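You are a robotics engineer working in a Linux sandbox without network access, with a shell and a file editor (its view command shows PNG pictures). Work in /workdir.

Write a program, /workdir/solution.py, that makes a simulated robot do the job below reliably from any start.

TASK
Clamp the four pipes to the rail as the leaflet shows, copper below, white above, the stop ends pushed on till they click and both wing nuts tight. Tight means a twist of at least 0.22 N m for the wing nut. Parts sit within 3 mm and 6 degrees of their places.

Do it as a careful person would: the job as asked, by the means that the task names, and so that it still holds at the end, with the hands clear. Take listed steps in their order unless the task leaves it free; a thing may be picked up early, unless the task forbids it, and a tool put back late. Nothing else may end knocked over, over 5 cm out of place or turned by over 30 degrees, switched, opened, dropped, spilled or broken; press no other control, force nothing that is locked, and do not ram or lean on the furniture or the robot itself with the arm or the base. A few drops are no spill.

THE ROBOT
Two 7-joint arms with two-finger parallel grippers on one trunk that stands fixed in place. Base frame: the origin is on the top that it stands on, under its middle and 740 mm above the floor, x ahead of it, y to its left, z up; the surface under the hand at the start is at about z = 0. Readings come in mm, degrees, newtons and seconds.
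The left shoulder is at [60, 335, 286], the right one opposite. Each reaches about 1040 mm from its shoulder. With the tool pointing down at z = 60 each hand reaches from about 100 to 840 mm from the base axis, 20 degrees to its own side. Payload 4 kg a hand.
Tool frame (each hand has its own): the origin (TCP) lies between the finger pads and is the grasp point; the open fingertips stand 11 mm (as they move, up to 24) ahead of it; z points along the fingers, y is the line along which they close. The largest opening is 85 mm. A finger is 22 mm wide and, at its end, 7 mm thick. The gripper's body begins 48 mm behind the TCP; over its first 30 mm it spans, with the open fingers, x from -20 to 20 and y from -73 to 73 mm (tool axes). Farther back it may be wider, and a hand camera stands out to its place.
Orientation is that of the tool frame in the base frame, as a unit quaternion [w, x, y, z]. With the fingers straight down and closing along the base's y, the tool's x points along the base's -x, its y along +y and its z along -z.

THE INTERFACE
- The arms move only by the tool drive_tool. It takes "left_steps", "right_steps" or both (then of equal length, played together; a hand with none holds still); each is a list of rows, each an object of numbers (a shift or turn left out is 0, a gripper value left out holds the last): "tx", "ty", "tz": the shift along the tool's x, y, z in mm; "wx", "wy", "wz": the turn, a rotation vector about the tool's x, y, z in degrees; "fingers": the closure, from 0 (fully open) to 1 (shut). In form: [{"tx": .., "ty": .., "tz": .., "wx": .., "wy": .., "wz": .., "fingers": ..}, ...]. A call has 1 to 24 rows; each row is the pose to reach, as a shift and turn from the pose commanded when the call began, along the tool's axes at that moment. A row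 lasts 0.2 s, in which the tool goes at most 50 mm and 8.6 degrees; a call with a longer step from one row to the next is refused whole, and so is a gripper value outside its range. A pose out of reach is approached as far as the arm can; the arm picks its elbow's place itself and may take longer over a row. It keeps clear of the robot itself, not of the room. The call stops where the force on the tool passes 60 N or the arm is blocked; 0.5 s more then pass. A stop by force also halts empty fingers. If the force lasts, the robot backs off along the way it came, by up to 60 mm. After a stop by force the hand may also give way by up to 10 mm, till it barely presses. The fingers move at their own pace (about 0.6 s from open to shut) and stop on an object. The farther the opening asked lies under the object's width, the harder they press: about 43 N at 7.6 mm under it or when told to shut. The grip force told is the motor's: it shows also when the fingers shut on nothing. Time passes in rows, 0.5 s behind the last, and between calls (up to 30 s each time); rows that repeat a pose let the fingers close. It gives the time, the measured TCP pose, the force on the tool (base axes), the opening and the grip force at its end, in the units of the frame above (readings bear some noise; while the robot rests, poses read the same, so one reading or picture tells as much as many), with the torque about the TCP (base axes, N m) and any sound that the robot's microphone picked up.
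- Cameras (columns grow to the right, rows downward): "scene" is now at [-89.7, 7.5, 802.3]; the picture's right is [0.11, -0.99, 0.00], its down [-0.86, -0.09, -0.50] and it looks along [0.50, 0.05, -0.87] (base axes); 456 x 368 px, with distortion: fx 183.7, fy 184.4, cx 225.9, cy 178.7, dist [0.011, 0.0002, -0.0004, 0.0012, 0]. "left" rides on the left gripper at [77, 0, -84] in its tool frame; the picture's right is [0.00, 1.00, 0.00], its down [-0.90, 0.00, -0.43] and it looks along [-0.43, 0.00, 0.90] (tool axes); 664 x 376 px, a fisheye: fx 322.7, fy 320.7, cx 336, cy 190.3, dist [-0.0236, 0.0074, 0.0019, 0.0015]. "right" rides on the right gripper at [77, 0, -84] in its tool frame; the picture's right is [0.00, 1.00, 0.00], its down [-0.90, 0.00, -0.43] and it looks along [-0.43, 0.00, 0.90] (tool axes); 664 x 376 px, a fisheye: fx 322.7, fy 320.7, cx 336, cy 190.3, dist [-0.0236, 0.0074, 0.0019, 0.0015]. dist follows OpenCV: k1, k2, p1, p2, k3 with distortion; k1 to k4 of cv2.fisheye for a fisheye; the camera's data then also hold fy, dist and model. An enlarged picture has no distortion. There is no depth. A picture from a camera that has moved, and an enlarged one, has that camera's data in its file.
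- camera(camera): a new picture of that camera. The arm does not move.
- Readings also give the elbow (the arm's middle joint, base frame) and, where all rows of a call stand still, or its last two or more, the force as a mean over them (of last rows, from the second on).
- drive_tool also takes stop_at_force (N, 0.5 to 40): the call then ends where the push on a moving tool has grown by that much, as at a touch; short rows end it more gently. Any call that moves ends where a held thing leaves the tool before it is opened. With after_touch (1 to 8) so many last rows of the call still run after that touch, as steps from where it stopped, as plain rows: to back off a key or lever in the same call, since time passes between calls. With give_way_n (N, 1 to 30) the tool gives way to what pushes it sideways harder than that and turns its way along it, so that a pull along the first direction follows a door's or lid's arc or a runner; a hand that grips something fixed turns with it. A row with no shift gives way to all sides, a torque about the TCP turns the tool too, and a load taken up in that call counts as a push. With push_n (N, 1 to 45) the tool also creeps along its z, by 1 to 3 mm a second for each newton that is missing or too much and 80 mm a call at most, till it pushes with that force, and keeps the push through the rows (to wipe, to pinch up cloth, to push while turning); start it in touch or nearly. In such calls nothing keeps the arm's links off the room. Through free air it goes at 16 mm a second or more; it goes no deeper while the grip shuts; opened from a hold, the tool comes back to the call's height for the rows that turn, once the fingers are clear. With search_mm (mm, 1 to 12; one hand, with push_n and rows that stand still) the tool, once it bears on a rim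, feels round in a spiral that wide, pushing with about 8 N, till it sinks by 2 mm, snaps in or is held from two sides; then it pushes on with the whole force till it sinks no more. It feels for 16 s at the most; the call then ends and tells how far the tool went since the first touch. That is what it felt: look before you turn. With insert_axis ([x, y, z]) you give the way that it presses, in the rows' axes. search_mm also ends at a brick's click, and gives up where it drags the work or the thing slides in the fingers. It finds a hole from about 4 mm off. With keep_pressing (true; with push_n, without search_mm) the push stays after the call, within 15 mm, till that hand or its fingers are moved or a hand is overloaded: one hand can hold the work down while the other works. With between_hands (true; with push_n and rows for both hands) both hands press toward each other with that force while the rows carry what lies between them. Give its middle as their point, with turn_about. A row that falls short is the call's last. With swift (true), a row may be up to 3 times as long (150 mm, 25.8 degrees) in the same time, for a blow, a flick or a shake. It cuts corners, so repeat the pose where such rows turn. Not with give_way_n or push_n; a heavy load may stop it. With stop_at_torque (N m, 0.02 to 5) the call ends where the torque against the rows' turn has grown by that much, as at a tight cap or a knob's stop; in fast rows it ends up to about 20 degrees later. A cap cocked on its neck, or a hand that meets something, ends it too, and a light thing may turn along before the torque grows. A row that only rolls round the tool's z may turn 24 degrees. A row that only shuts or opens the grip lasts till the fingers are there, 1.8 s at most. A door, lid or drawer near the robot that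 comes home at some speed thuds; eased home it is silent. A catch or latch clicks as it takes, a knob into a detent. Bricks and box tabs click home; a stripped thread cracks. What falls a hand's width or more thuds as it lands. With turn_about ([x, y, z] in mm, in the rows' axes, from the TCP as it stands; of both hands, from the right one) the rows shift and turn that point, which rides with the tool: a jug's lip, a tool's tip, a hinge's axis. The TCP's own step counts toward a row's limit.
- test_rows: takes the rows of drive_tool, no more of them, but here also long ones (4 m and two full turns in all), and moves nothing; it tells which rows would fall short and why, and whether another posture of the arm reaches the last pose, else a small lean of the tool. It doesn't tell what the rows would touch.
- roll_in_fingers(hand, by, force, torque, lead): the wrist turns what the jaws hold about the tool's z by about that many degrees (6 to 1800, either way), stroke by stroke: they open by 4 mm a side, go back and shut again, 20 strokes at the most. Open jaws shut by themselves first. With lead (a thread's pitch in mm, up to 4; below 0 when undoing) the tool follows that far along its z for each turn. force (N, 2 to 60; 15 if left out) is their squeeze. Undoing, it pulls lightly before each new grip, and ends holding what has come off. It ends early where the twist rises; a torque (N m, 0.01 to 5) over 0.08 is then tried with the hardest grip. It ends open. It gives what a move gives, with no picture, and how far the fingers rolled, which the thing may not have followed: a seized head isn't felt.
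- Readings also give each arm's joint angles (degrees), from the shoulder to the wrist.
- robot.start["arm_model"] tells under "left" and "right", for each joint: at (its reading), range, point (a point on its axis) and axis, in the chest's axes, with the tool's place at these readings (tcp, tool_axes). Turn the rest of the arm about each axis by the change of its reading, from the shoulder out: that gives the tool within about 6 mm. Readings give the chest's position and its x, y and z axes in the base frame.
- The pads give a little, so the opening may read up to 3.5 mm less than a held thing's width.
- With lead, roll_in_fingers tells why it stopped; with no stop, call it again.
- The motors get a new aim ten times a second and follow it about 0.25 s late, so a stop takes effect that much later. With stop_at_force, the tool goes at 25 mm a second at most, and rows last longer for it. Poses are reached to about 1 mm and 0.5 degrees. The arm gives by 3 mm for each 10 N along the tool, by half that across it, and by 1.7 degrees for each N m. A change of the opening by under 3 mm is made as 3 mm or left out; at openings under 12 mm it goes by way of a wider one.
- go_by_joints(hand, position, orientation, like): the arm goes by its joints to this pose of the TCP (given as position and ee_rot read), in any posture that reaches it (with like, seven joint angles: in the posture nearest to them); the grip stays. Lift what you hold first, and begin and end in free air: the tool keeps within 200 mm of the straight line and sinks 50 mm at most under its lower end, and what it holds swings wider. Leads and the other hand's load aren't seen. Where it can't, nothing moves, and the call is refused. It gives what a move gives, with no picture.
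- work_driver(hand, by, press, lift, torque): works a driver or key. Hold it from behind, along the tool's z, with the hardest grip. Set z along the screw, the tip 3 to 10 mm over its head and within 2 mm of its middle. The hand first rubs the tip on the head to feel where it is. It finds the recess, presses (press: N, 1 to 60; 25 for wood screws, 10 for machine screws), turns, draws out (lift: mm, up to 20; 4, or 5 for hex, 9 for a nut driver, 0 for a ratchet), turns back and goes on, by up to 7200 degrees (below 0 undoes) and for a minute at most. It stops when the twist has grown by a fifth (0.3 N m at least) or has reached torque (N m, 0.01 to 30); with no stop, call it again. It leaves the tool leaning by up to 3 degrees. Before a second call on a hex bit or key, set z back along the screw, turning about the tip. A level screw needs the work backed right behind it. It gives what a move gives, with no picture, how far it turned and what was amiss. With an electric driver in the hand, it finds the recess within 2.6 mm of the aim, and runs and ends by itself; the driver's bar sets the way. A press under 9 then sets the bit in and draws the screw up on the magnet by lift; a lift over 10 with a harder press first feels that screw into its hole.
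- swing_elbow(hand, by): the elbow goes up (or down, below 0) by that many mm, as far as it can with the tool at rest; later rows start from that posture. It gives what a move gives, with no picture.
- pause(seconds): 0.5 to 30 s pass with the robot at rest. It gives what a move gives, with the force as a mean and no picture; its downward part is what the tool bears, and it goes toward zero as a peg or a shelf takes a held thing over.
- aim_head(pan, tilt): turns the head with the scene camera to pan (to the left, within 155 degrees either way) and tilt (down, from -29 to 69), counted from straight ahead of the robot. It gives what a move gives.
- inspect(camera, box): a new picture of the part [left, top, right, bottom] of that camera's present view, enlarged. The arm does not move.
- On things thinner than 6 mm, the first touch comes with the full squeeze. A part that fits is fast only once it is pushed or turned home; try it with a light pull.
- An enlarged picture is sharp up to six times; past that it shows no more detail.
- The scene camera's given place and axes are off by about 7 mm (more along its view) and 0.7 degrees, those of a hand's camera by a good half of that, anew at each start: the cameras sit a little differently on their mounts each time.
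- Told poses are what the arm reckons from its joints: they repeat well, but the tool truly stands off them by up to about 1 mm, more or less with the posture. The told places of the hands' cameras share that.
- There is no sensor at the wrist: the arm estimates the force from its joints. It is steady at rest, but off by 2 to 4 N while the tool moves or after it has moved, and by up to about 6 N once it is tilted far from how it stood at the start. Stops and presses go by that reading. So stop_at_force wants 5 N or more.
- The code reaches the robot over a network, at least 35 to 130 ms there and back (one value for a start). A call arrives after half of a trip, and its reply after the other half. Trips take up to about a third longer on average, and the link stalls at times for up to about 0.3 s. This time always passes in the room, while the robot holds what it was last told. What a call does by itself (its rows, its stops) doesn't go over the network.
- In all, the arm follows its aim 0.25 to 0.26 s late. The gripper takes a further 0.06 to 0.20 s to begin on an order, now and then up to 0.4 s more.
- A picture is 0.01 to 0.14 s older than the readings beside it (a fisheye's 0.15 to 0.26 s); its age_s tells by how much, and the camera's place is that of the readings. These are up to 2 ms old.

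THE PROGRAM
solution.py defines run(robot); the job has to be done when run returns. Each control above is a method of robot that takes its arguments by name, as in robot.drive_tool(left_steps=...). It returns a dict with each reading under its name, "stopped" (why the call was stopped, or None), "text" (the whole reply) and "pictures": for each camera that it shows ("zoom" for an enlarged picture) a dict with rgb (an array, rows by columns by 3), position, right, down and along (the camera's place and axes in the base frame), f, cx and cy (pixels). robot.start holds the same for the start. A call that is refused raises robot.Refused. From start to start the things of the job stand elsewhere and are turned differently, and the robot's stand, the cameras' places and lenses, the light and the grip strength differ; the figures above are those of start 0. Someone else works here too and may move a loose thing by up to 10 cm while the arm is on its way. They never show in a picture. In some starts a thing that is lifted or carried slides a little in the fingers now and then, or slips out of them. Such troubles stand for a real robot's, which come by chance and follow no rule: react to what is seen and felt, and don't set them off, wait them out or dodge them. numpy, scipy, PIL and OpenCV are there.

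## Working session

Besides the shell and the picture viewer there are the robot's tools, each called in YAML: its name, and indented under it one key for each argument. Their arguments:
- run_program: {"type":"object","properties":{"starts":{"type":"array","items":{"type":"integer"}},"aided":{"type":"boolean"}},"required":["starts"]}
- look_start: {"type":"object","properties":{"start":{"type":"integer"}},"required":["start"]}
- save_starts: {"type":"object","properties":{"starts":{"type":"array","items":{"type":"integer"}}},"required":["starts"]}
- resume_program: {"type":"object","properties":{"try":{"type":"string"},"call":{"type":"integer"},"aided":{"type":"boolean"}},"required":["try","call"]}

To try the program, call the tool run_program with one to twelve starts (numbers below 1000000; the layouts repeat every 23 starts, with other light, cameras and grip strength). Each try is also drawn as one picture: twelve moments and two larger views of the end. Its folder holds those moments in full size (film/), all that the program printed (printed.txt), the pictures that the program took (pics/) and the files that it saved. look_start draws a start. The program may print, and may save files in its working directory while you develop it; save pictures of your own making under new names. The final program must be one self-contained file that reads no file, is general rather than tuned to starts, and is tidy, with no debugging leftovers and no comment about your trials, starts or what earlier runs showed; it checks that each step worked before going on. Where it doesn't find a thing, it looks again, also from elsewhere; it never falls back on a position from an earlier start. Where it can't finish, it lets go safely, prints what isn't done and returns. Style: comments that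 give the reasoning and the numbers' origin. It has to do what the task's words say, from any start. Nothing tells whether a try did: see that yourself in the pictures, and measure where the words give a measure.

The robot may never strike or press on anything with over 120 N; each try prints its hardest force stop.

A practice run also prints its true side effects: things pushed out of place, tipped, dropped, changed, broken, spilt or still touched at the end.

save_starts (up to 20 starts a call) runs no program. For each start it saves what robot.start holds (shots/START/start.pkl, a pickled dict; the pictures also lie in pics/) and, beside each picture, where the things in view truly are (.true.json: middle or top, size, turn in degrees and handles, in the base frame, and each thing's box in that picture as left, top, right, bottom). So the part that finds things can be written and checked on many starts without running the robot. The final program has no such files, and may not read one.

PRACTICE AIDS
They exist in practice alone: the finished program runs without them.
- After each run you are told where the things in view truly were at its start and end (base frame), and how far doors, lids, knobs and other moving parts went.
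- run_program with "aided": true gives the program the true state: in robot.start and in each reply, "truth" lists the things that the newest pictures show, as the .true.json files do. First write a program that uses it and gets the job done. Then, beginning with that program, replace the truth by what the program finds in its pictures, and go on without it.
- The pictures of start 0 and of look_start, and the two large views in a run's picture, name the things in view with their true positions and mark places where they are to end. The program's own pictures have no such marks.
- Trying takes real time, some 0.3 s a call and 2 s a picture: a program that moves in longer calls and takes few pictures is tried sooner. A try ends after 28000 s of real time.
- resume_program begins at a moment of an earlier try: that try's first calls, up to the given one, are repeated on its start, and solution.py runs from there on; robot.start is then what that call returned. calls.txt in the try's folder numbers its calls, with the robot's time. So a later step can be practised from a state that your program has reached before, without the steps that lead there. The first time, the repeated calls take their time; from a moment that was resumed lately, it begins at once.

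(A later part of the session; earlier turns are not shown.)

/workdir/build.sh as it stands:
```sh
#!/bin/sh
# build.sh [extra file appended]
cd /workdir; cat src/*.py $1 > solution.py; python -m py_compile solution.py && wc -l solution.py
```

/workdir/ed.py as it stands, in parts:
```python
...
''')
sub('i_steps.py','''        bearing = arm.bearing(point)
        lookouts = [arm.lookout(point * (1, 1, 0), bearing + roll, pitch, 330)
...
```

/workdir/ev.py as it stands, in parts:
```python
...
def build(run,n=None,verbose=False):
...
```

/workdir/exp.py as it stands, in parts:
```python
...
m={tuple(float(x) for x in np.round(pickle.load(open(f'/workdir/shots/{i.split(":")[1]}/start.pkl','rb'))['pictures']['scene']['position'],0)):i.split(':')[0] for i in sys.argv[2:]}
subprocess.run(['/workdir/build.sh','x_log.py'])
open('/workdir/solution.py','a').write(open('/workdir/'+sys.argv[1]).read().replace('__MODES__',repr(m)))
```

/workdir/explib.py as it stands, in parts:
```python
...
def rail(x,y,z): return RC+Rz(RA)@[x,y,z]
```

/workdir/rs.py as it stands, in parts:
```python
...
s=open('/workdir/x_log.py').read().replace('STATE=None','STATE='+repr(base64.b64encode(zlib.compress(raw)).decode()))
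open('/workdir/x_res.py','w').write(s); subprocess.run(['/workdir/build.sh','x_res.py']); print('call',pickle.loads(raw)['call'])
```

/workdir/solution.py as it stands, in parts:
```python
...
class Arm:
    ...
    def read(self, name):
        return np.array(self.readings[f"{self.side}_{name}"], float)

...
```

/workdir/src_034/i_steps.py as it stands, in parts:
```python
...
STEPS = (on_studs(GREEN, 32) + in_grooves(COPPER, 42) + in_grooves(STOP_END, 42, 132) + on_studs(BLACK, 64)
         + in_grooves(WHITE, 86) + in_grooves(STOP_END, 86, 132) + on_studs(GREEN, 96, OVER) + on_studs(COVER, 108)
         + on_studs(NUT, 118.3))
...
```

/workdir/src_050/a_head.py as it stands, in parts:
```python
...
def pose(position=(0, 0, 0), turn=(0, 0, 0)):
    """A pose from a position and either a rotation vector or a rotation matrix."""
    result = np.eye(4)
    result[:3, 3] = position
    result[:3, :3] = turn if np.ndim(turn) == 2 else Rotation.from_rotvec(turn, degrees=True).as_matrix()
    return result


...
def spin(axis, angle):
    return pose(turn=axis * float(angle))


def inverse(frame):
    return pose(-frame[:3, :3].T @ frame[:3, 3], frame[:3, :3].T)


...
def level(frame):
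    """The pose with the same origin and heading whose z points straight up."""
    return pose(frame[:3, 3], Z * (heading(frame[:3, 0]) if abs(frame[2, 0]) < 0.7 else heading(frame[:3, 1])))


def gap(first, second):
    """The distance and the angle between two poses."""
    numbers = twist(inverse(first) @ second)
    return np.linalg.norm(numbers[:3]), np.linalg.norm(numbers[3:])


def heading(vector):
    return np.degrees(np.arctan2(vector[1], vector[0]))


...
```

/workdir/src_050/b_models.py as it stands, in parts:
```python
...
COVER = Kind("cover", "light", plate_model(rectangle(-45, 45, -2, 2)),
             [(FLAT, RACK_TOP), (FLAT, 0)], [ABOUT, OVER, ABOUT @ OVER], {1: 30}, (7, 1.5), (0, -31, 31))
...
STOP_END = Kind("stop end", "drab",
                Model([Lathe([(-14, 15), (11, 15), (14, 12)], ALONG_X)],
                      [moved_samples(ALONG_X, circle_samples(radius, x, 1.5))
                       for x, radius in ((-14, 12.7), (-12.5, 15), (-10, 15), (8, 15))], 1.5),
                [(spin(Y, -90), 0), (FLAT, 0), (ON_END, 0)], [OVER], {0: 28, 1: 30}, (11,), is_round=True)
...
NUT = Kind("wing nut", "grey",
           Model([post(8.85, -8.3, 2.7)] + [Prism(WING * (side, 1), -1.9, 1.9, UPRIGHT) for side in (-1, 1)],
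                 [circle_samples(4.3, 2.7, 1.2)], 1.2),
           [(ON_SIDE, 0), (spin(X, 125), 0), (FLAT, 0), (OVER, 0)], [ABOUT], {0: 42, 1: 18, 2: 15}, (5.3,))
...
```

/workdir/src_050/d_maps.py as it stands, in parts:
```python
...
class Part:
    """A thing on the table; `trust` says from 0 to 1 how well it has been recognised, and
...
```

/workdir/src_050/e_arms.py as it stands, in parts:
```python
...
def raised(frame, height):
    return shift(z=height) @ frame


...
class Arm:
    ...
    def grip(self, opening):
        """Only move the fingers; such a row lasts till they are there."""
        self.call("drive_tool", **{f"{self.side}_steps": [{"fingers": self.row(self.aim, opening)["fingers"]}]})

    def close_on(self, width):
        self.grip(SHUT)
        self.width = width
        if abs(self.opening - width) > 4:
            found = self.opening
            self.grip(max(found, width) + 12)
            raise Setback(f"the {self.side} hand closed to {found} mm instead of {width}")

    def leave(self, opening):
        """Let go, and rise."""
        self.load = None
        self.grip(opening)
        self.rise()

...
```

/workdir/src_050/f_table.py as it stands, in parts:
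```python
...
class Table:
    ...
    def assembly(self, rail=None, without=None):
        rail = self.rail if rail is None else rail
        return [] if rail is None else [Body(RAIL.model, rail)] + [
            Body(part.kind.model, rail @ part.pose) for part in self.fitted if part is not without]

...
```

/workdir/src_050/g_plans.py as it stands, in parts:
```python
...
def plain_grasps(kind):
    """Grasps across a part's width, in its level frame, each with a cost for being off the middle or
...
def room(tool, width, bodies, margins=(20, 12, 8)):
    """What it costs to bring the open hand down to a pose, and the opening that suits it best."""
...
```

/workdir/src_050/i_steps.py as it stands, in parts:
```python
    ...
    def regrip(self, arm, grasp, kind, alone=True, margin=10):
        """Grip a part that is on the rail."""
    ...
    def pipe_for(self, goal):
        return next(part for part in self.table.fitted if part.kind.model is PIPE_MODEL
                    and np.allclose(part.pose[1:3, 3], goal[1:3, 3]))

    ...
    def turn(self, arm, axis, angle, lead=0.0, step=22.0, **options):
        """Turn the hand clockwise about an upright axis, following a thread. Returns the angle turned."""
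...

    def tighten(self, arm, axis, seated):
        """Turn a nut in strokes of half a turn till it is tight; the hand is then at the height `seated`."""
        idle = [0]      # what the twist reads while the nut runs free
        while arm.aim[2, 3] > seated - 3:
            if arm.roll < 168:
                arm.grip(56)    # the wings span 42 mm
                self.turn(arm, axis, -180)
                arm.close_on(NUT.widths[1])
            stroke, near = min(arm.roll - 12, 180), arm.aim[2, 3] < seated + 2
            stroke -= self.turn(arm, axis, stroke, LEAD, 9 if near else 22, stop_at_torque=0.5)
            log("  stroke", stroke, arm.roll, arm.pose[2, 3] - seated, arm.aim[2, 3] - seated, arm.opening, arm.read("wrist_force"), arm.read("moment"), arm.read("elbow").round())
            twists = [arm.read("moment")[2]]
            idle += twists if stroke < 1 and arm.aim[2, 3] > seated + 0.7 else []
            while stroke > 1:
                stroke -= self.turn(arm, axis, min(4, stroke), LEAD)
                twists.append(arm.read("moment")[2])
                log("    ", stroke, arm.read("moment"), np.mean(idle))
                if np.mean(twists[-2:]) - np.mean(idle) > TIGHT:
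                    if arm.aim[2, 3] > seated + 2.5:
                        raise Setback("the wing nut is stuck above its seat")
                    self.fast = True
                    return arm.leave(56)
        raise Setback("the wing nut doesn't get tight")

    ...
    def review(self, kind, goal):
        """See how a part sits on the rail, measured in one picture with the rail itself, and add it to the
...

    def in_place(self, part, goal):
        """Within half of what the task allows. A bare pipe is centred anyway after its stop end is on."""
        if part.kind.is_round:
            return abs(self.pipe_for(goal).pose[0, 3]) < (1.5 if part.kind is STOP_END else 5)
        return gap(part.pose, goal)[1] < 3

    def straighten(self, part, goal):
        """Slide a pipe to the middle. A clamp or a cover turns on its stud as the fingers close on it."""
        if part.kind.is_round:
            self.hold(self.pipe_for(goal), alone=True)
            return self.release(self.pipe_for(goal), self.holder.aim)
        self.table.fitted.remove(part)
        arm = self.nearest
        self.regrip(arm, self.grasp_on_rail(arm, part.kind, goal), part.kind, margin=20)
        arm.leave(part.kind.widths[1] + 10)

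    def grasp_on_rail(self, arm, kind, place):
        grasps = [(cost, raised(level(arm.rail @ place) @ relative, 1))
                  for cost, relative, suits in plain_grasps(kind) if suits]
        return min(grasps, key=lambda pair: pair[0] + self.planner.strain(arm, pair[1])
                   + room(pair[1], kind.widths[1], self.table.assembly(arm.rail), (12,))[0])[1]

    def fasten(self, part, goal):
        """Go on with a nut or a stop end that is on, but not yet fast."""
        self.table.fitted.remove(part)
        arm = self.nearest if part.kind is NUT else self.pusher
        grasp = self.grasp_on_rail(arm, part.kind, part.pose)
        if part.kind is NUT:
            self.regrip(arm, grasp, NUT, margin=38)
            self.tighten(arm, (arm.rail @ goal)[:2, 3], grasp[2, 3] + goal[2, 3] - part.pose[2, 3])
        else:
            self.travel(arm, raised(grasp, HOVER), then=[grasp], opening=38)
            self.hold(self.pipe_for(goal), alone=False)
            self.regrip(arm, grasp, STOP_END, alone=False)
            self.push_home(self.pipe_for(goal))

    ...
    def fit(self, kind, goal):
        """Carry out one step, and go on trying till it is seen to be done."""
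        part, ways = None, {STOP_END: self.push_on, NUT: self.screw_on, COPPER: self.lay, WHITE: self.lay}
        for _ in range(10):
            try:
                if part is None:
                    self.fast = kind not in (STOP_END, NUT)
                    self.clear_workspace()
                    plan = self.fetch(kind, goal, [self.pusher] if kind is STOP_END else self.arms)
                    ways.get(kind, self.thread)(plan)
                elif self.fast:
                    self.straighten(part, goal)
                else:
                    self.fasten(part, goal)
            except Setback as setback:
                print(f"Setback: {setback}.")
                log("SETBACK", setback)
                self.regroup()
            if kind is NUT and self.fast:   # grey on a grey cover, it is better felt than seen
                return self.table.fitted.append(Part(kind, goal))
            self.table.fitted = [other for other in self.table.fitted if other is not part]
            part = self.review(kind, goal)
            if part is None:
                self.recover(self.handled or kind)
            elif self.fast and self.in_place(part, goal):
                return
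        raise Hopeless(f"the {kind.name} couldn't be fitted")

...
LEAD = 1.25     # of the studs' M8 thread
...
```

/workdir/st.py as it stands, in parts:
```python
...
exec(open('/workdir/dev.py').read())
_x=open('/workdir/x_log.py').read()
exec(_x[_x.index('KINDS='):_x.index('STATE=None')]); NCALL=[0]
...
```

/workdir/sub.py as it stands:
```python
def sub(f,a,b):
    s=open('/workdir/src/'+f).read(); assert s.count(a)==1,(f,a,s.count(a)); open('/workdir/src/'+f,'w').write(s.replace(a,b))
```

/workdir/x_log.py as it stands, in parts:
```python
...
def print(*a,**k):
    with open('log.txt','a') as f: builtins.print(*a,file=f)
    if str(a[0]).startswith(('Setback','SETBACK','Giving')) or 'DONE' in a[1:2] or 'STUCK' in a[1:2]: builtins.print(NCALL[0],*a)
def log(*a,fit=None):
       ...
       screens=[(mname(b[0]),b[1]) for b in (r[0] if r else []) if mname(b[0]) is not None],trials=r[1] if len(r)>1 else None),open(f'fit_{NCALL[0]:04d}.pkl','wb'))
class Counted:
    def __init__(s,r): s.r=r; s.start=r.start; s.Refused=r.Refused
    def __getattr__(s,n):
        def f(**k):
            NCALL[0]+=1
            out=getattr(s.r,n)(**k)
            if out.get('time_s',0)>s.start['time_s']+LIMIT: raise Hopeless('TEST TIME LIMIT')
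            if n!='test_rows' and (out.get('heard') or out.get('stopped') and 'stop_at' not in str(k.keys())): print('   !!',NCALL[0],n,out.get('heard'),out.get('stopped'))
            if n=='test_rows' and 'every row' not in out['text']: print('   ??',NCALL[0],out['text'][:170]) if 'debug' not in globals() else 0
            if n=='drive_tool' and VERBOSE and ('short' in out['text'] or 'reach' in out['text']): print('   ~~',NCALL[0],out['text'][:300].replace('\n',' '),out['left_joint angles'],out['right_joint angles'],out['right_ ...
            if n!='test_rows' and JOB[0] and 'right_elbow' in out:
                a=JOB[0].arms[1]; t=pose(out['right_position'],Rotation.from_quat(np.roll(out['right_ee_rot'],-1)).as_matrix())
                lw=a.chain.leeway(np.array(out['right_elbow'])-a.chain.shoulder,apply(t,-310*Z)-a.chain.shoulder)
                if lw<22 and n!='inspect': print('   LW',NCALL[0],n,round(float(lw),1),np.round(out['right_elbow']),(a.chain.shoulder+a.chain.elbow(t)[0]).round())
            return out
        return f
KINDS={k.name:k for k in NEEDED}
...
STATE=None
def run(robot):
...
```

```bash
cd /workdir && grep -n "STATE" x_log.py | cut -c1-200; sed -n '/^def run/,$p' x_log.py | cut -c1-220; python - <<'E'
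import json,glob
f=glob.glob('/workdir/shots/0/pics/*scene*.true.json')[0]
d=json.load(open(f)); print(type(d)); print(str(d)[:700])
E
```

```text
62:STATE=None
66:    if STATE:
67:        import base64,zlib; d=pickle.loads(zlib.decompress(base64.b64decode(STATE))); JOB[0]=job=restore(robot,d); first=d['i']
def run(robot):
    if "debug" in globals(): return debug(robot)
    robot=Counted(robot); first=0
    if STATE:
        import base64,zlib; d=pickle.loads(zlib.decompress(base64.b64decode(STATE))); JOB[0]=job=restore(robot,d); first=d['i']
    else:
        JOB[0]=job=Job(robot); job.survey()
        for a in job.arms: log('cal',twist(a.correction),twist(a.rail))
        for p in job.table.loose: log(' ',p.kind.name,p.pose[:3,3].round(),p.trust)
    for i,(kind,goal) in list(enumerate(STEPS))[first:]:
        save(job,i)
        try: job.fit(kind,goal)
        except (Setback,Hopeless) as e: traceback.print_exc(); print('SETBACK',e); return
    for a in job.arms:
        with contextlib.suppress(Setback): job.park(a)
    log('DONE')
def keep_sighting(kind,point,picture,things):
    out=[]
    for (m,p),c in things:
        out.append((mname(m) if mname(m) is not None else ('robot',[b.model for b in ROBOT_BODIES].index(m)) if m in [b.model for b in ROBOT_BODIES] else ('leaf',m.solids[0].low,m.solids[0].high),p,c))
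    pickle.dump(dict(kind=kind.name,point=point,png=cv2.imencode('.png',picture.rgb)[1],pic={k:v for k,v in vars(picture).items() if k not in ('rgb','blurs')},things=out),open(f'sight_{NCALL[0]:04d}.pkl','wb'))
    cv2.imwrite(f'sight_{NCALL[0]:04d}.jpg',picture.rgb[:,:,::-1])
<class 'dict'>
{'time_s': 0.0, 'things': [{'name': 'green clamp half', 'centre': [205.0, 333.0, 10.0], 'size': [30.0, 94.0, 20.0], 'yaw': 32.0, 'tilt': 0, 'foot_top_z': [0.0, 20.0], 'box': [148, 195, 171, 211]}, {'name': 'black middle clamp', 'centre': [217.0, -49.0, 22.0], 'size': [30.0, 94.0, 44.0], 'yaw': 135.0, 'tilt': 0, 'foot_top_z': [0.0, 44.0], 'box': [234, 197, 254, 219]}, {'name': 'green clamp half', 'centre': [130.0, 1.0, 10.0], 'size': [30.0, 94.0, 20.0], 'yaw': 160.0, 'tilt': 180, 'foot_top_z': [0.0, 20.0], 'box': [219, 219, 243, 235]}, {'name': 'clamp cover plate', 'centre': [318.0, 222.0, 16.0], 'size': [30.0, 90.0, 4.0], 'yaw': 112.0, 'tilt': 0, 'foot_top_z': [14.0, 18.0], 'box': [184, 174,
```

```bash
cd /workdir && cat > rs2.py <<'E'
# rs2.py step run run ... : resume build for several runs, printing the covers' true yaw (aided)
import sys,pickle,base64,zlib,subprocess
step=int(sys.argv[1]); blobs=[]
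for r in sys.argv[2:]:
    raw=open(f'/workdir/runs/{r}/state_{step:02d}.pkl','rb').read(); blobs.append(base64.b64encode(zlib.compress(raw)).decode()); print(r,'call',pickle.loads(raw)['call'])
s=open('/workdir/x_log.py').read().replace('STATE=None','STATE='+repr(blobs))
s=s.replace("d=pickle.loads(zlib.decompress(base64.b64decode(STATE)));","d=min((pickle.loads(zlib.decompress(base64.b64decode(b))) for b in STATE),key=lambda d:sum(np.linalg.norm(a[3][:3,3]-robot.start[k+'_position']) for a,k in zip(d['arms'],('left','right'))));")
s=s.replace("            return out\n        return f","""            if n=='drive_tool':
                t=out.get('truth') or []
                t=t.get('things',[]) if isinstance(t,dict) else t
                if not any('cover' in x['name'] for x in t):
                    t=s.r.camera(camera='scene').get('truth') or []; t=t.get('things',[]) if isinstance(t,dict) else t
                c=sorted((tuple(x['centre']),x['yaw'],x['tilt']) for x in t if 'cover' in x['name'])
                if c!=LASTC[0]: LASTC[0]=c; log('COVERS',c,len(t))
            return out
        return f""").replace("class Counted:","LASTC=[None]\nclass Counted:")
open('/workdir/x_res.py','w').write(s); subprocess.run(['/workdir/build.sh','x_res.py'])
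E
python rs2.py 16 051_start23009 051_start23010; grep -n "^def log" -A4 x_log.py | cut -c1-200; grep -c COVERS solution.py
```

```text
2435 solution.py
051_start23009 call 658
051_start23010 call 619
8:def log(*a,fit=None):
9-    a=[str(x).replace("np.float32","").replace("np.float64","") if isinstance(x,list) else x for x in a]
10-    j=JOB[0]
11-    if a[0]=='  leeway' and a[2]>35 or a[0]=='  carry' and not a[1]: return
12-    print(f"[{NCALL[0]} {j.arms[0].readings['time_s']:.0f}s]",*[round(float(x),2) if isinstance(x,(float,np.floating)) else x for x in a],flush=True)
1
```

resume_program:
  try: "051_start23009"
  call: 658
  aided: true

```text
start 23009: the program ran to its end; ended at 1544 s after 225 calls; force stops 0; side effects: none; picture: runs/052_start23009/film.png
truly, at the start (base frame, mm): green clamp half middle [269.0, 83.0, 10.0], turned 47.0 degrees; black middle clamp middle [224.0, -42.0, 22.0], turned -14.0 degrees; green clamp half middle [127.0, 42.0, 10.0], turned 147.0 degrees; clamp cover plate middle [310.0, 155.0, 16.0], turned 123.0 degrees; green clamp half middle [400.0, 118.0, 10.0], turned -141.0 degrees; black middle clamp middle [190.0, 23.0, 22.0], turned -43.0 degrees; green clamp half middle [114.0, 139.0, 10.0], turned 141.0 degrees; clamp cover plate middle [273.0, 212.0, 16.0], turned 123.0 degrees; copper pipe length middle [641.0, -266.0, 25.0], turned 144.0 degrees; copper pipe length middle [690.0, -301.0, 25.0], turned 144.0 degrees; white pipe length middle [739.0, -336.0, 25.0], turned 144.0 degrees; white pipe length middle [787.0, -372.0, 25.0], turned 144.0 degrees; wing nut middle [624.0, -58.0, 9.0], turned 173.0 degrees; wing nut middle [474.0, 34.0, 9.0], turned -173.0 degrees; pipe stop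 end middle [509.0, -76.0, 14.0], turned -118.0 degrees; pipe stop end middle [535.0, -15.0, 14.0], turned -125.0 degrees
truly, at the end (base frame, mm): green clamp half middle [476.0, -209.0, 96.0], turned 135.0 degrees; black middle clamp middle [477.0, -209.0, 64.0], turned -45.0 degrees; green clamp half middle [357.0, -89.0, 96.0], turned 135.0 degrees; clamp cover plate middle [477.0, -209.0, 108.0], turned 135.0 degrees; green clamp half middle [477.0, -209.0, 32.0], turned -45.0 degrees; black middle clamp middle [357.0, -88.0, 64.0], turned -45.0 degrees; green clamp half middle [357.0, -88.0, 32.0], turned 135.0 degrees; clamp cover plate middle [358.0, -88.0, 108.0], turned 138.0 degrees; copper pipe length middle [435.0, -131.0, 42.0], turned 45.0 degrees; copper pipe length middle [399.0, -165.0, 42.0], turned 45.0 degrees; white pipe length middle [434.0, -131.0, 86.0], turned 45.0 degrees; white pipe length middle [399.0, -166.0, 86.0], turned 45.0 degrees; wing nut middle [357.0, -88.0, 121.0], turned -95.0 degrees; wing nut middle [477.0, -209.0, 121.0], turned 25.0 degrees; pipe stop end middle [306.0, -73.0, 86.0], turned 46.0 degrees; pipe stop end middle [341.0, -37.0, 86.0], turned 45.0 degrees
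883 [883 1544s] DONE
```

```bash
cd /workdir && ls runs | tail -3 && grep -n "COVERS\|touch\|pull\|stroke\|pick\|^\[[0-9 s]*\]      " runs/052_start23009/log.txt | cut -c1-190
```

```text
051_start23009
051_start23010
052_start23009
2:[660 1138s] COVERS [((357.0, -89.0, 108.0), 135.0, 0), ((477.0, -209.0, 108.0), 135.0, 0)] 16
4:[661 1142s] pick right wing nut 7.39 [473.51  40.14  25.16] [-83.55  15.  ] 52 False
11:[680 1174s] pick right wing nut 2.22 [432.83  78.93  27.18] [-120.7    0. ] 38 True
15:[694 1193s]   touch [0. 0.] -0.47 144.6 [-1.8  0.3  2.1]
16:[697 1200s]   pull 143.6 143.6 [-0.2 -0.2 -4.1] [ 0.07 -0.1   0.09]
17:[703 1210s]   stroke 0.0 83.2 5.83 5.98 18 [-3.  -4.1 -0.1] [ 0.22 -0.47 -0.06] [225. -52. 555.]
18:[708 1220s]   stroke 0.0 95.0 5.23 5.41 18 [-1.6 -3.7  2. ] [ 0.06 -0.22 -0.22] [222. -77. 580.]
19:[714 1231s]   stroke 0.0 97.1 4.83 4.81 18 [-5.5 -3.9  1.2] [ 0.11 -0.69 -0.15] [222. -93. 594.]
20:[720 1242s]   stroke 0.0 99.5 3.83 4.19 18 [-3.7 -4.7  1.8] [ 0.23 -0.57 -0.15] [222. -96. 596.]
21:[726 1253s]   stroke 0.0 100.0 3.43 3.57 18 [-3.3 -2.6  1.3] [-0.07 -0.5  -0.11] [222. -97. 597.]
22:[732 1264s]   stroke 0.0 100.4 2.43 2.94 18 [-2.8 -3.2  1.7] [-0.03 -0.37  0.04] [223. -96. 596.]
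23:[738 1275s]   stroke 0.0 100.8 1.93 2.32 18 [-0.5 -3.8 -0.4] [ 0.3  -0.11 -0.05] [223. -96. 595.]
24:[744 1285s]   stroke 0.0 100.4 1.33 1.69 18 [-2.8 -3.4 -0.9] [-0.09 -0.36 -0.08] [223. -95. 594.]
25:[750 1298s]   stroke 0.0 43.0 0.73 1.07 18 [-2.  -3.6  0.1] [ 0.48 -0.35  0.04] [ 275. -345.  647.]
26:[756 1308s] COVERS [((358.0, -88.0, 108.0), 138.0, 0), ((477.0, -209.0, 108.0), 135.0, 0)] 16
27:[756 1311s]   stroke 0.0 34.4 -0.27 0.48 18 [-0.8 -4.5  2. ] [ 0.12 -0.27 -0.01] [ 310. -419.  612.]
28:[762 1326s]   stroke 100.09 172.9 0.33 0.2 17 [-1.  -1.3  1.4] [ 0.16 -0.35 -0.08] [ 249. -262.  655.]
29:[763 1327s]      96.09 [ 0.09 -0.4   0.32] -0.07
30:[764 1328s]      92.09 [ 0.39 -0.38  0.51] -0.07
33:[769 1334s] pick right wing nut 7.57 [624.86 -51.34  25.33] [-96.65  15.  ] 52 False
40:[789 1372s] pick right wing nut 2.22 [546.82 -66.22  27.18] [-148.56    0.  ] 38 True
44:[803 1394s]   touch [0. 0.] -0.32 144.6 [-3.9 -0.6  3.4]
45:[806 1400s]   pull 143.6 143.6 [-4.3 -1.3 -8.9] [ 0.3  -0.04 -0.03]
46:[813 1412s]   stroke 0.0 108.1 6.38 5.96 18 [-4.9 -7.2  2.5] [ 0.09 -0.55 -0.01] [ 72.  -9. 559.]
47:[819 1423s]   stroke 0.0 108.2 5.48 5.33 18 [-3.4 -6.2  0.4] [ 0.2  -0.39 -0.03] [ 72.  -9. 558.]
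48:[825 1435s]   stroke 0.0 108.6 5.38 4.71 18 [-3.8 -5.5  2.9] [ 0.01 -0.25 -0.12] [ 73.  -9. 558.]
49:[831 1445s]   stroke 0.0 108.4 4.68 4.08 18 [-3.9 -6.1  2.4] [ 0.36 -0.18  0.04] [ 72.  -9. 558.]
50:[837 1456s]   stroke 0.0 108.0 3.68 3.46 18 [-3.1 -7.   0. ] [ 0.28 -0.25  0.14] [ 73.  -9. 558.]
51:[843 1467s]   stroke 0.0 108.3 2.98 2.83 18 [-3.1 -5.9 -0.1] [-0.03 -0.32 -0.08] [ 73.  -9. 558.]
52:[849 1479s]   stroke 0.0 108.3 2.18 2.21 18 [-2.2 -8.7  0.6] [ 0.15 -0.29 -0.1 ] [ 72.  -8. 557.]
53:[855 1490s]   stroke 0.0 108.4 1.68 1.58 18 [-2.  -7.9  1.4] [ 0.26 -0.25  0.1 ] [ 73.  -8. 557.]
54:[861 1504s]   stroke 0.0 51.1 0.88 0.96 18 [ 0.6 -4.   1.2] [ 0.12 -0.2  -0.02] [ 195. -237.  673.]
55:[866 1516s]   stroke 0.0 29.6 0.08 0.43 18 [ 0.3 -3.6  3. ] [ 0.04  0.2  -0.18] [ 356. -374.  582.]
56:[871 1525s]   stroke 135.21 152.6 0.58 0.29 17 [-2.2  0.6  1. ] [-0.02 -0.2  -0.32] [ 453. -386.  425.]
57:[872 1526s]      131.21 [-0.01 -0.4   0.33] -0.01
58:[873 1527s]      127.21 [ 0.36 -0.29  0.22] -0.01
59:[874 1528s]      123.21 [ 0.61 -0.26  0.43] -0.01
60:[875 1529s]      119.21 [ 0.04 -0.36  0.32] -0.01
61:[876 1530s]      115.21 [-0.04 -0.33  0.48] -0.01
62:[877 1531s]      111.21 [ 0.47 -0.12  0.67] -0.01
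```

```bash
cd /workdir; ls runs/051_start23010/pics | grep -c true; ls runs/051_start23010 | grep -v "fit_\|state_"; tail -5 runs/051_start23010/calls.txt | cut -c1-200; cat runs/051_start23010/printed.txt | cut -c1-200; grep -n "touch\|pull\|stroke\|^\[[0-9 s]*\]      " runs/051_start23010/log.txt | cut -c1-150
```

```text
0
calls.txt
film
film.png
log.txt
pics
printed.txt
solution.py
846 1489.5 s drive_tool
847 1490.6 s drive_tool
848 1492.0 s drive_tool
849 1492.3 s test_rows
850 1495.5 s drive_tool
850 [850 1496s] DONE
279:[662 1145s]   touch [0. 0.] -0.61 144.4 [-1.1 -0.7  3.1]
280:[665 1152s]   pull 143.3 143.4 [ 3.9 -0.2 -4.6] [-0.07 -0.02 -0.15]
281:[672 1163s]   stroke 0.0 111.5 5.29 5.66 18 [ 3.2  0.5 -0.1] [ 0.24  0.06 -0.15] [236. -12. 498.]
282:[678 1173s]   stroke 0.0 111.7 4.69 5.04 18 [ 2.4  0.  -0.5] [ 0.21 -0.3   0.03] [235. -11. 498.]
283:[684 1183s]   stroke 0.0 111.8 3.89 4.41 18 [ 1.6 -1.5  0.6] [ 0.05 -0.35 -0.04] [235. -12. 498.]
284:[690 1194s]   stroke 0.0 111.7 3.59 3.79 18 [ 2.1  0.1 -0.1] [ 0.1  -0.23 -0.08] [235. -12. 499.]
285:[696 1204s]   stroke 0.0 112.0 2.89 3.16 18 [2.4 0.7 0.5] [ 0.   -0.15 -0.11] [236. -12. 499.]
286:[702 1215s]   stroke 0.0 111.7 2.39 2.54 18 [ 3.2  0.2 -0.1] [-0.15 -0.05 -0.29] [235. -12. 498.]
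287:[708 1225s]   stroke 0.0 112.0 1.89 1.91 18 [ 1.6  0.  -0.4] [-0.05 -0.24 -0.06] [236. -12. 499.]
288:[714 1239s]   stroke 0.0 57.2 1.39 1.29 18 [ 3.  -1.3  0.6] [ 0.08  0.07 -0.01] [ 251. -275.  657.]
289:[721 1255s]   stroke 0.0 74.0 0.49 0.66 18 [2.3 0.6 0.3] [-0.05 -0.18 -0.07] [ 236. -205.  647.]
290:[728 1271s]   stroke 0.0 73.9 -0.01 0.04 18 [ 3.5 -0.3 -0.1] [ 0.07  0.09 -0.14] [ 235. -205.  648.]
291:[734 1282s]   stroke 155.84 205.1 -0.21 -0.05 17 [ 0.1  0.  -0.1] [-0.28  0.02 -0.29] [ 261. -307.  655.]
292:[735 1283s]      151.84 [-0.06 -0.05  0.25] -0.08
293:[736 1284s]      147.84 [0.   0.04 0.26] -0.08
294:[737 1285s]      143.84 [-0.12  0.07  0.57] -0.08
308:[775 1349s]   touch [0. 0.] -1.16 144.1 [-0.2 -3.3  4. ]
309:[778 1356s]   pull 143.2 143.2 [-0.6 -3.5 -6.4] [ 0.14 -0.1   0.  ]
310:[784 1367s]   stroke 0.0 81.5 5.64 5.37 17 [ 0.1 -4.8 -0.1] [ 0.11  0.   -0.03] [ 76. -27. 577.]
311:[789 1377s]   stroke 0.0 80.5 4.94 4.81 17 [-1.  -5.9  0.2] [-0.07 -0.04 -0.06] [ 114. -122.  648.]
312:[794 1388s]   stroke 0.0 93.6 4.24 4.25 17 [-0.7 -5.6  0.2] [-0.03 -0.21 -0.1 ] [ 127. -144.  657.]
313:[800 1400s]   stroke 0.0 106.4 3.84 3.63 17 [ 0.2 -1.5  1. ] [ 0.26 -0.1  -0.07] [101. -94. 632.]
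314:[806 1410s]   stroke 0.0 106.8 3.04 3.0 16 [ 0.6 -3.4  0.7] [ 0.07 -0.03 -0.12] [101. -93. 631.]
315:[812 1420s]   stroke 0.0 106.5 2.54 2.38 16 [ 0.  -5.1 -1.2] [ 0.25 -0.22 -0.31] [ 99. -91. 630.]
316:[818 1430s]   stroke 0.0 107.1 2.14 1.75 16 [-1.1 -1.7 -0.1] [-0.01 -0.16 -0.01] [101. -91. 630.]
317:[824 1442s]   stroke 0.0 51.9 1.24 1.13 16 [-0.3 -2.6  1. ] [ 0.03 -0.09 -0.17] [ 233. -278.  666.]
318:[831 1459s]   stroke 0.0 83.3 0.44 0.5 16 [-0.6  0.1  1.4] [-0.22 -0.12 -0.19] [ 155. -182.  668.]
319:[838 1476s]   stroke 0.0 83.1 0.14 -0.12 16 [-0.2 -3.   0.2] [0.05 0.1  0.1 ] [ 156. -183.  669.]
320:[844 1488s]   stroke 110.09 176.3 -0.06 -0.37 17 [ 0.6  0.2 -0.5] [ 0.11  0.   -0.19] [ 195. -234.  673.]
321:[845 1488s]      106.09 [ 0.2  -0.25  0.44] -0.1
322:[846 1490s]      102.09 [0.15 0.08 0.41] -0.1
```

```bash
cd /workdir && sed -n '/^class Arm/,$p' src/e_arms.py | sed -n 30,260p
```

```text
    def opening(self):
        return round(float(self.read("width")))

    @property
    def roll(self):
        """The last joint's angle from its stop; it falls as the hand turns clockwise, seen from above."""
        return 180 - self.sign * self.read("joint angles")[6]

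    @property
    def leeway(self):
        return self.chain.leeway(self.read("elbow") - self.chain.shoulder, self.chain.elbow(self.pose)[1])

    @property
    def fingers(self):
        return Body(finger_model(self.opening), self.pose)

    def outline(self, opening):
        """Points all over the hand and its load, in the tool's frame."""
        points = Body(hand_model(opening), FLAT).points
        return np.vstack([points, self.load.body.points]) if self.load else points

    def row(self, goal, opening=None):
        row = dict(zip(("tx", "ty", "tz", "wx", "wy", "wz"), twist(inverse(self.aim) @ goal).tolist()))
        return row if opening is None else dict(row, fingers=float(np.interp(opening, OPENINGS, CLOSURES)))

    def drive(self, path, opening=None, **options):
        """Follow a list of poses, and end at rest. Returns the reply, which tells of a stop."""
        poses = []
        for start, end in zip([self.aim] + path, path):
            distance, angle = gap(start, end)
            count = int(max(distance / 48, angle / 8.3)) + 1
            poses += [blend(start, end, (i + 1) / count) for i in range(count)]
        # 20 rows turn by less than half a turn, so that their rotation vectors don't wrap round.
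        for first in range(0, len(poses), 20):
            chunk = poses[first:first + 20]
            rows = [self.row(goal, opening) for goal in chunk + chunk[-1:]]
            reply = self.call("drive_tool", **{f"{self.side}_steps": rows}, **options)
            self.follow(chunk[-1], reply)
            self.mind_load()
            if reply["stopped"]:
                break
        return reply

    def mind_load(self):
        """The pads give by up to 3.5 mm; fingers that have closed further have lost their load."""
        if self.load and self.opening < self.width - 6:
            name, self.load = self.load.kind.name, None
            raise Setback(f"the {name} slipped out of the {self.side} hand")

    def follow(self, goal, reply):
        """Keep track of the commanded pose, which isn't told. A stop leaves it about where the tool
        is. In free air the measured pose is blended in, as errors in the rows' axes would add up."""
        way = goal[:3, 3] - self.aim[:3, 3]
        if reply["stopped"] and gap(self.aim, goal)[1] < 1:
            self.aim = shift(*unit(way) * (unit(way) @ (self.pose - self.aim)[:3, 3])) @ self.aim
        else:
            self.aim = goal
        distance, angle = gap(self.aim, self.pose)
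        if np.linalg.norm(self.read("wrist_force")) < 8 and (distance > 4 or angle > 2):
            self.aim = self.pose
        elif np.linalg.norm(self.read("wrist_force")) < 4 and not reply["stopped"]:
            self.aim = blend(self.aim, self.pose, 0.4)

    def move(self, path, opening=None):
        """Follow a path through free air."""
        reply = self.drive(path, opening)
        distance, angle = gap(self.pose, path[-1])
        if reply["stopped"] or distance > 6 or angle > 3:
            self.aim = self.pose
            raise Setback(f"the {self.side} arm didn't arrive: {reply['stopped'] or 'out of reach'}")

    def feel(self, goal, slow=4.0, beyond=0.0, force=6):
        """Go straight to a pose and on beyond it, till something is touched. The stop comes 0.25 s late,
        so the last stretch is taken slowly. Returns by how much the tool is short of the pose."""
        way = unit((goal - self.aim)[:3, 3])
        # The force reading drifts while the arm moves; an early stop is only believed if it recurs.
        for threshold in (force, force + 5):
            near = shift(*-way * np.clip(way @ (goal - self.aim)[:3, 3], 0, slow)) @ goal
            reply = self.drive(creep(near, shift(*way * beyond) @ goal, 1.2), stop_at_force=threshold)
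            short = way @ (goal - self.pose)[:3, 3]
            if not reply["stopped"] or short < 1.5:
                break
        return short

    def grip(self, opening):
        """Only move the fingers; such a row lasts till they are there."""
        self.call("drive_tool", **{f"{self.side}_steps": [{"fingers": self.row(self.aim, opening)["fingers"]}]})

    def close_on(self, width):
        self.grip(SHUT)
        self.width = width
        if abs(self.opening - width) > 4:
            found = self.opening
            self.grip(max(found, width) + 12)
            raise Setback(f"the {self.side} hand closed to {found} mm instead of {width}")

    def leave(self, opening):
        """Let go, and rise."""
        self.load = None
        self.grip(opening)
        self.rise()

    def rise(self, height=HOVER):
        """Near the robot's body or its other arm the hand may not get all the way up; no part is over 44 mm high."""
        start = self.pose[2, 3]
        if self.drive([raised(self.aim, height)])["stopped"] or self.pose[2, 3] < start + 45:
            raise Setback(f"the {self.side} hand can't rise")

    def reaches(self, path):
        rows, last = [self.row(goal) for goal in path], np.zeros(3)
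        for row in rows:    # past half a turn, the rotation vector has to run on rather than wrap round
            turn = np.array([row["wx"], row["wy"], row["wz"]])
            last = min(turn, turn - 360 * unit(turn), key=lambda choice: np.linalg.norm(choice - last))
            row.update(zip(("wx", "wy", "wz"), last.tolist()))
        try:
            reply = self.robot.test_rows(**{f"{self.side}_steps": rows})
        except self.robot.Refused:
            return False
        return "every row is in reach" in reply["text"]

    def bearing(self, point):
        return heading(point - self.chain.shoulder)

    def lift_elbow(self, tolerance):
        """Rows let the elbow wander to the side."""
        drop = (self.chain.shoulder + self.chain.elbow(self.pose)[0] - self.read("elbow"))[2]
        if drop > tolerance:
            self.swing_elbow(drop + 10)

    def swing_elbow(self, rise):
        with contextlib.suppress(self.robot.Refused):
            self.call("swing_elbow", hand=self.side, by=float(rise))

    def lookout(self, point, yaw, pitch, distance, aside=0):
        """The tool's pose from which a point is seen a little above the fingers."""
        tool = tool_pose((0, 0, 0), yaw, pitch)
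        return shift(*(point - apply(tool @ self.mount, (aside, -0.1 * distance, distance)))) @ tool

    def develop(self, data):
        """A picture's told place differs from the hand's by up to a millimetre; what counts is the hand's."""
        turn = Picture(data).told[:3, :3] @ self.mount[:3, :3].T
        return Picture(dict(data, position=self.pose[:3, 3] + turn @ self.mount[:3, 3]), self.correction)

    def look(self):
        return self.develop(self.call("camera", camera=self.side)["pictures"][self.side])

    def look_at(self, body, margin=12):
        """An enlarged picture of a body and a margin round it."""
        camera = self.pose @ self.mount @ self.correction
        pixels = Picture(self.lens).project(apply(body.pose, body.model.points), camera)
        size = np.array(self.lens["rgb"].shape[1::-1])
        scale = self.lens["f"] / np.linalg.norm((camera - body.pose)[:3, 3])
        low = np.clip(pixels.min(0) - margin * scale, 0, size - 110)
        high = np.clip(pixels.max(0) + margin * scale, low + 110, size)     # sharp up to six times
        reply = self.call("inspect", camera=self.side, box=[int(value) for value in (*low, *high)])
        return self.develop(reply["pictures"]["zoom"])
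```

```bash
cd /workdir && sed -n '/^def plain_grasps/,/^def [a-z_]*(/p;/^def room/,/^class/p' src/g_plans.py | head -90; sed -n '/^class Job/,/def other/p' src/h_job.py; sed -n '/^class Part/,/^class\|^def/p' src/*.py | head -40
```

```text
def plain_grasps(kind):
    """Grasps across a part's width, in its level frame, each with a cost for being off the middle or
    shallow, and whether the part can be fitted in it. A stop end is pushed on with the camera over its
    mouth and the wrist not leaning toward the other hand; a nut is turned about the tool's axis."""
    for facing, offset, pitch, dip in itertools.product((0, 180), kind.offsets, PITCHES, kind.dips):
        yield (abs(offset) / 25 + abs(pitch) / 15 + kind.dips[0] - dip,
               grasp_at(offset * X, facing, pitch, dip, kind.widths[1]),
               {STOP_END: facing == 0 and pitch <= 0, NUT: pitch == 0}.get(kind, True))


def lifting_grasps(kind, place):
def room(tool, width, bodies, margins=(20, 12, 8)):
    """What it costs to bring the open hand down to a pose, and the opening that suits it best."""
    options = []
    for margin in margins:
        points = Body(hand_model(width + margin), tool).points
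        least = min(clearance(points + height * Z, bodies) for height in (0, 20, 50, HOVER))
        cost = (max(9 - least, 0) / 4) ** 2 + (margins[0] - margin) / 8
        # With under 2 mm to spare a finger may well touch, so that is a last resort.
        options.append((cost + 30 * (least < 2) if least > 0.5 else np.inf, width + margin))
        if least > 9:
            break
    return min(options)


def is_shallow(plan):
    """Whether the fingertips have to go right down to what the part lies on: for a cover, which is
    thin, and for a nut's wings, one of which may lie on the table."""
    height = lowest(plan.grasp, plan.width)
    if plan.part.kind is COVER:
        return height > plan.part.pose[2, 3] - 3
    return on_wings(plan.part.kind, plan.width) and height < 1.5


def cheapest(candidates, complete):
    """The best of some plans whose costs can only grow when they are worked out in full."""
    best = None
    for candidate in sorted(candidates, key=lambda candidate: candidate.cost):
        if candidate.cost >= (best.cost if best else np.inf):
            break
        candidate = complete(candidate)
        if candidate.cost < (best.cost if best else np.inf):
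            best = candidate
    return best


class Planner:
class Job:
    """The two arms, and what is known of the table."""

    def __init__(self, robot):
        readings = dict(robot.start)
        self.robot, self.table = robot, Table()
        self.arms = [Arm(robot, readings, side, self.table.leaflet) for side in ("left", "right")]
        self.planner = Planner(self.table, self.arms)
        self.handled = None     # the kind of part that a hand last went for
        self.mishaps = {}       # for each kind, where a part of it last went astray
        self.searches = 0       # how often a part has been searched for
        self.fast = False       # whether the present step's part has clicked or been tightened, if it has to

    def other(self, arm):
class Part:
    """A thing on the table; `trust` says from 0 to 1 how well it has been recognised, and
    `guesses` are other ways in which it may lie. A stray part has fallen, and may lie anyhow."""

    def __init__(self, kind, place, trust=1.0, guesses=(), stray=False):
        self.kind, self.pose, self.trust, self.guesses, self.stray = kind, place, trust, list(guesses), stray

    @property
    def body(self):
        return Body(self.kind.model, self.pose)

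    @property
    def core(self):
        return apply(self.pose, self.kind.model.core)

    @property
    def rank(self):
        """Which of two finds in one place is to stand. A stretch of a pipe may pass for a smaller part."""
        return self.trust * (1.4 if self.kind.model is PIPE_MODEL else 1)

    def overlaps(self, other):
        """Whether, seen from above, a third of either part lies on the other."""
        near = np.linalg.norm((self.core[:, None] - other.core)[..., :2], axis=2) < 6
        return max(near.any(0).mean(), near.any(1).mean()) > 1 / 3


def best_fit(picture, kind, guesses, screens=(), reach=4):
```

```bash
cd /workdir && python - <<'E'
from sub import sub
sub('h_job.py',"""        self.fast = False       # whether the present step's part has clicked or been tightened, if it has to
""","""        self.fast = False       # whether the present step's part has clicked or been tightened, if it has to
        self.wings = 0.0        # the heading on the rail of the wings of the nut last tightened
""")
sub('i_steps.py',"""    def tighten(self, arm, axis, seated):
""","""    def grip_anew(self, arm, axis, angle):
        \"\"\"Take a new grip on a nut, half a turn further round.\"\"\"
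        arm.grip(56)    # the wings span 42 mm
        self.turn(arm, axis, angle)
        arm.close_on(NUT.widths[1])

    def tighten(self, arm, axis, seated):
""")
sub('i_steps.py',"""                arm.grip(56)    # the wings span 42 mm
                self.turn(arm, axis, -180)
                arm.close_on(NUT.widths[1])
""","""                self.grip_anew(arm, axis, -180)
""")
sub('i_steps.py',"""                    self.fast = True
                    return arm.leave(56)
""","""                    self.fast, self.wings = True, heading((inverse(arm.rail) @ arm.pose)[:3, 0])
                    return arm.leave(56)
""")
sub('i_steps.py',"""    def in_place(self, part, goal):
        \"\"\"Within half of what the task allows. A bare pipe is centred anyway after its stop end is on.\"\"\"
        if part.kind.is_round:
            return abs(self.pipe_for(goal).pose[0, 3]) < (1.5 if part.kind is STOP_END else 5)
""","""    def cover_under(self, goal):
        \"\"\"The cover on a nut's stud, and its place.\"\"\"
        return (next(part for part in self.table.fitted if part.kind is COVER and part.pose[0, 3] * goal[0, 3] > 0),
                next(place for kind, place in STEPS if kind is COVER and place[0, 3] * goal[0, 3] > 0))

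    def review_tight_nut(self, goal):
        \"\"\"Grey on a grey cover, the nut itself is better felt than seen. But it may have turned the cover.\"\"\"
        nut, (cover, place) = Part(NUT, pose(goal[:3, 3], Z * self.wings)), self.cover_under(goal)
        self.table.fitted = [part for part in self.table.fitted if part is not cover] + [nut]
        if self.review(COVER, place) is None:
            self.table.fitted.append(cover)
        return nut

    def in_place(self, part, goal):
        \"\"\"Within half of what the task allows. A bare pipe is centred anyway after its stop end is on,
        and a tight nut is only undone for a cover that is within 1.5 degrees of the limit.\"\"\"
        if part.kind.is_round:
            return abs(self.pipe_for(goal).pose[0, 3]) < (1.5 if part.kind is STOP_END else 5)
        if part.kind is NUT:
            cover, place = self.cover_under(goal)
            return gap(cover.pose, place)[1] < 4.5
""")
sub('i_steps.py',"""    def grasp_on_rail(self, arm, kind, place):
        grasps = [(cost, raised(level(arm.rail @ place) @ relative, 1))
                  for cost, relative, suits in plain_grasps(kind) if suits]
""","""    def free_cover(self, nut, goal):
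        \"\"\"Slacken a nut by half a millimetre, straighten its cover, and do it up again.\"\"\"
        arm, (cover, place) = self.nearest, self.cover_under(goal)
        axis = (arm.rail @ goal)[:2, 3]
        self.regrip(arm, self.grasp_on_rail(arm, NUT, nut.pose, nut), NUT, margin=38)
        if arm.roll > 195:
            self.grip_anew(arm, axis, 180)
        self.fast, nut.pose = False, raised(nut.pose @ spin(Z, 150), 0.5)
        self.turn(arm, axis, -150, LEAD)
        arm.leave(56)
        self.straighten(cover, place)
        self.fasten(nut, goal)

    def grasp_on_rail(self, arm, part, place):
        \"\"\"The best grasp on a part that is on the rail. A cover is taken by an end, clear of a nut's wings.\"\"\"
        grasps = [(cost, raised(level(arm.rail @ place) @ relative, 1))
                  for cost, relative, suits in plain_grasps(part.kind)
                  if suits and (part.kind is not COVER or abs(relative[0, 3]) > 25)]
""")
sub('i_steps.py',"self.grasp_on_rail(arm, NUT, nut.pose, nut)","self.grasp_on_rail(arm, nut, nut.pose)")
sub('i_steps.py',"""room(pair[1], kind.widths[1], self.table.assembly(arm.rail), (12,))[0])[1]""","""room(pair[1], part.kind.widths[1], self.table.assembly(arm.rail, part), (12,))[0])[1]""")
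sub('i_steps.py',"""        self.table.fitted.remove(part)
        arm = self.nearest
        self.regrip(arm, self.grasp_on_rail(arm, part.kind, goal), part.kind, margin=20)
""","""        arm = self.nearest
        self.regrip(arm, self.grasp_on_rail(arm, part, goal), part.kind, margin=20)
""")
sub('i_steps.py',"""        self.table.fitted.remove(part)
        arm = self.nearest if part.kind is NUT else self.pusher
        grasp = self.grasp_on_rail(arm, part.kind, part.pose)
""","""        arm = self.nearest if part.kind is NUT else self.pusher
        grasp = self.grasp_on_rail(arm, part, part.pose)
""")
sub('i_steps.py',"""                elif self.fast:
                    self.straighten(part, goal)
                else:
                    self.fasten(part, goal)
""","""                elif not self.fast:
                    self.fasten(part, goal)
                elif kind is NUT:
                    self.free_cover(part, goal)
                else:
                    self.straighten(part, goal)
""")
sub('i_steps.py',"""            if kind is NUT and self.fast:   # grey on a grey cover, it is better felt than seen
                return self.table.fitted.append(Part(kind, goal))
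            self.table.fitted = [other for other in self.table.fitted if other is not part]
            part = self.review(kind, goal)
""","""            self.table.fitted = [other for other in self.table.fitted if other is not part]
            part = self.review_tight_nut(goal) if kind is NUT and self.fast else self.review(kind, goal)
""")
E
sed -n '/def travel/,/def park/p' src/h_job.py; sed -n '/def assembly/,+8p;/def missing/,+8p' src/f_table.py; grep -n "def grasp_at" -A6 src/*.py; grep -n "^PITCHES" src/*.py
```

```text
    def travel(self, arm, goal, then=(), alone=True, opening=WIDE_OPEN):
        """Go to a pose through free air, with the other arm out of the way; an empty hand opens."""
        if alone:
            self.park(self.other(arm))
        # Right beside the other arm's column, the robot allows hardly any move but one away from it.
        away = (arm.aim[:3, 3] - self.other(arm).chain.shoulder) * (1, 1, 0)
        if np.linalg.norm(away) < 185 and gap(arm.aim, goal)[0] > 70:
            arm.drive([shift(*35 * unit(away)) @ arm.aim])
        arm.lift_elbow(25)
        path, opening = self.route(arm, goal, then, arm.opening if arm.load else opening), None if arm.load else opening
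        log("  carry", arm.load and max(tool[2, 3] for tool in path).round(), len(path))
        log("  leeway", arm.side, arm.chain.rehearse(arm.read("joint angles"), np.array([path + list(then)]))[1].min())
        if arm.chain.rehearse(arm.read("joint angles"), np.array([path + list(then)]))[1].min() > 35:
            return arm.move(path, opening)
        # The elbow is kept right up where the upper arm has to pass over the leaflet's top.
        for first in range(0, len(path), 3):
            arm.lift_elbow(6)
            arm.move(path[first:first + 3], opening)
        arm.lift_elbow(6)

    def go_to_any(self, arm, goals):
        """Go to the handiest of some poses that the arm can get to."""
        for goal in sorted(goals, key=lambda tool: arm.chain.cost(tool) + gap(arm.aim, tool)[1] / 200)[:4]:
            with contextlib.suppress(Setback):
                return self.travel(arm, goal)
        raise OutOfReach(f"the {arm.side} arm has no way to {goals[0][:3, 3].round()}")

    def go_over(self, arm, point, pitches, distance):
        """Go to where the camera sees a point of the table, from any side."""
        self.go_to_any(arm, [arm.lookout(point * (1, 1, 0), arm.bearing(point) + roll, pitch, distance)
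                             for roll in range(60, 301, 60) for pitch in pitches])

    def carrying_height(self, arm, tool):
        """How far to lift a part that is only moved across the table. It is to clear the other parts,
        yet not to fall far if it slips out."""
        points, bodies = apply(tool, arm.outline(arm.opening)), self.table.bodies()
        return next((height for height in (60, 85) if clearance(points + height * Z, bodies) > 20), HOVER)

    def park(self, arm):
    def assembly(self, rail=None, without=None):
        rail = self.rail if rail is None else rail
        return [] if rail is None else [Body(RAIL.model, rail)] + [
            Body(part.kind.model, rail @ part.pose) for part in self.fitted if part is not without]

    def bodies(self, without=None, trust=0):
        return (ROBOT_BODIES + self.leaflet + self.stands + self.assembly()
                + [part.body for part in self.loose if part is not without and part.trust > trust])

    def missing(self, kinds):
        parts = self.fitted + [part for part in self.loose if part.trust > SURE]
        return [kind for kind in kinds if sum(part.kind is kind for part in parts) < NEEDED[kind]]

    def map(self, view):
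        """Add the wood that a view shows. The floor may be wooden too, so the top is the outline round
        that stretch of it, parted from the rest by the green edge, of which most lies near the robot."""
        self.wood += cv2.morphologyEx(view.share("wood"), cv2.MORPH_OPEN, disc(4)) - view.share("green")
        count, stretches = cv2.connectedComponents(cv2.morphologyEx(np.uint8(self.wood > 0), cv2.MORPH_OPEN, disc(3)))
src/g_plans.py:30:def grasp_at(point, yaw, pitch, dip, width):
src/g_plans.py-31-    """The tool's pose with the pads on a point, and their lowest corners `dip` below it.
src/g_plans.py-32-    Leaning fingers reach further on; at 45 degrees these corners lie right under the point."""
src/g_plans.py-33-    fingertips = tool_pose((pitch / 6.5, 0, PAD * abs(np.sin(np.radians(pitch))) - dip), 0, pitch)
src/g_plans.py-34-    return pose(point, Z * yaw) @ fingertips @ shift(z=-tip(width))
src/g_plans.py-35-
src/g_plans.py-36-
src/g_plans.py:6:PITCHES = (0, -15, 15, -30, 30)
```

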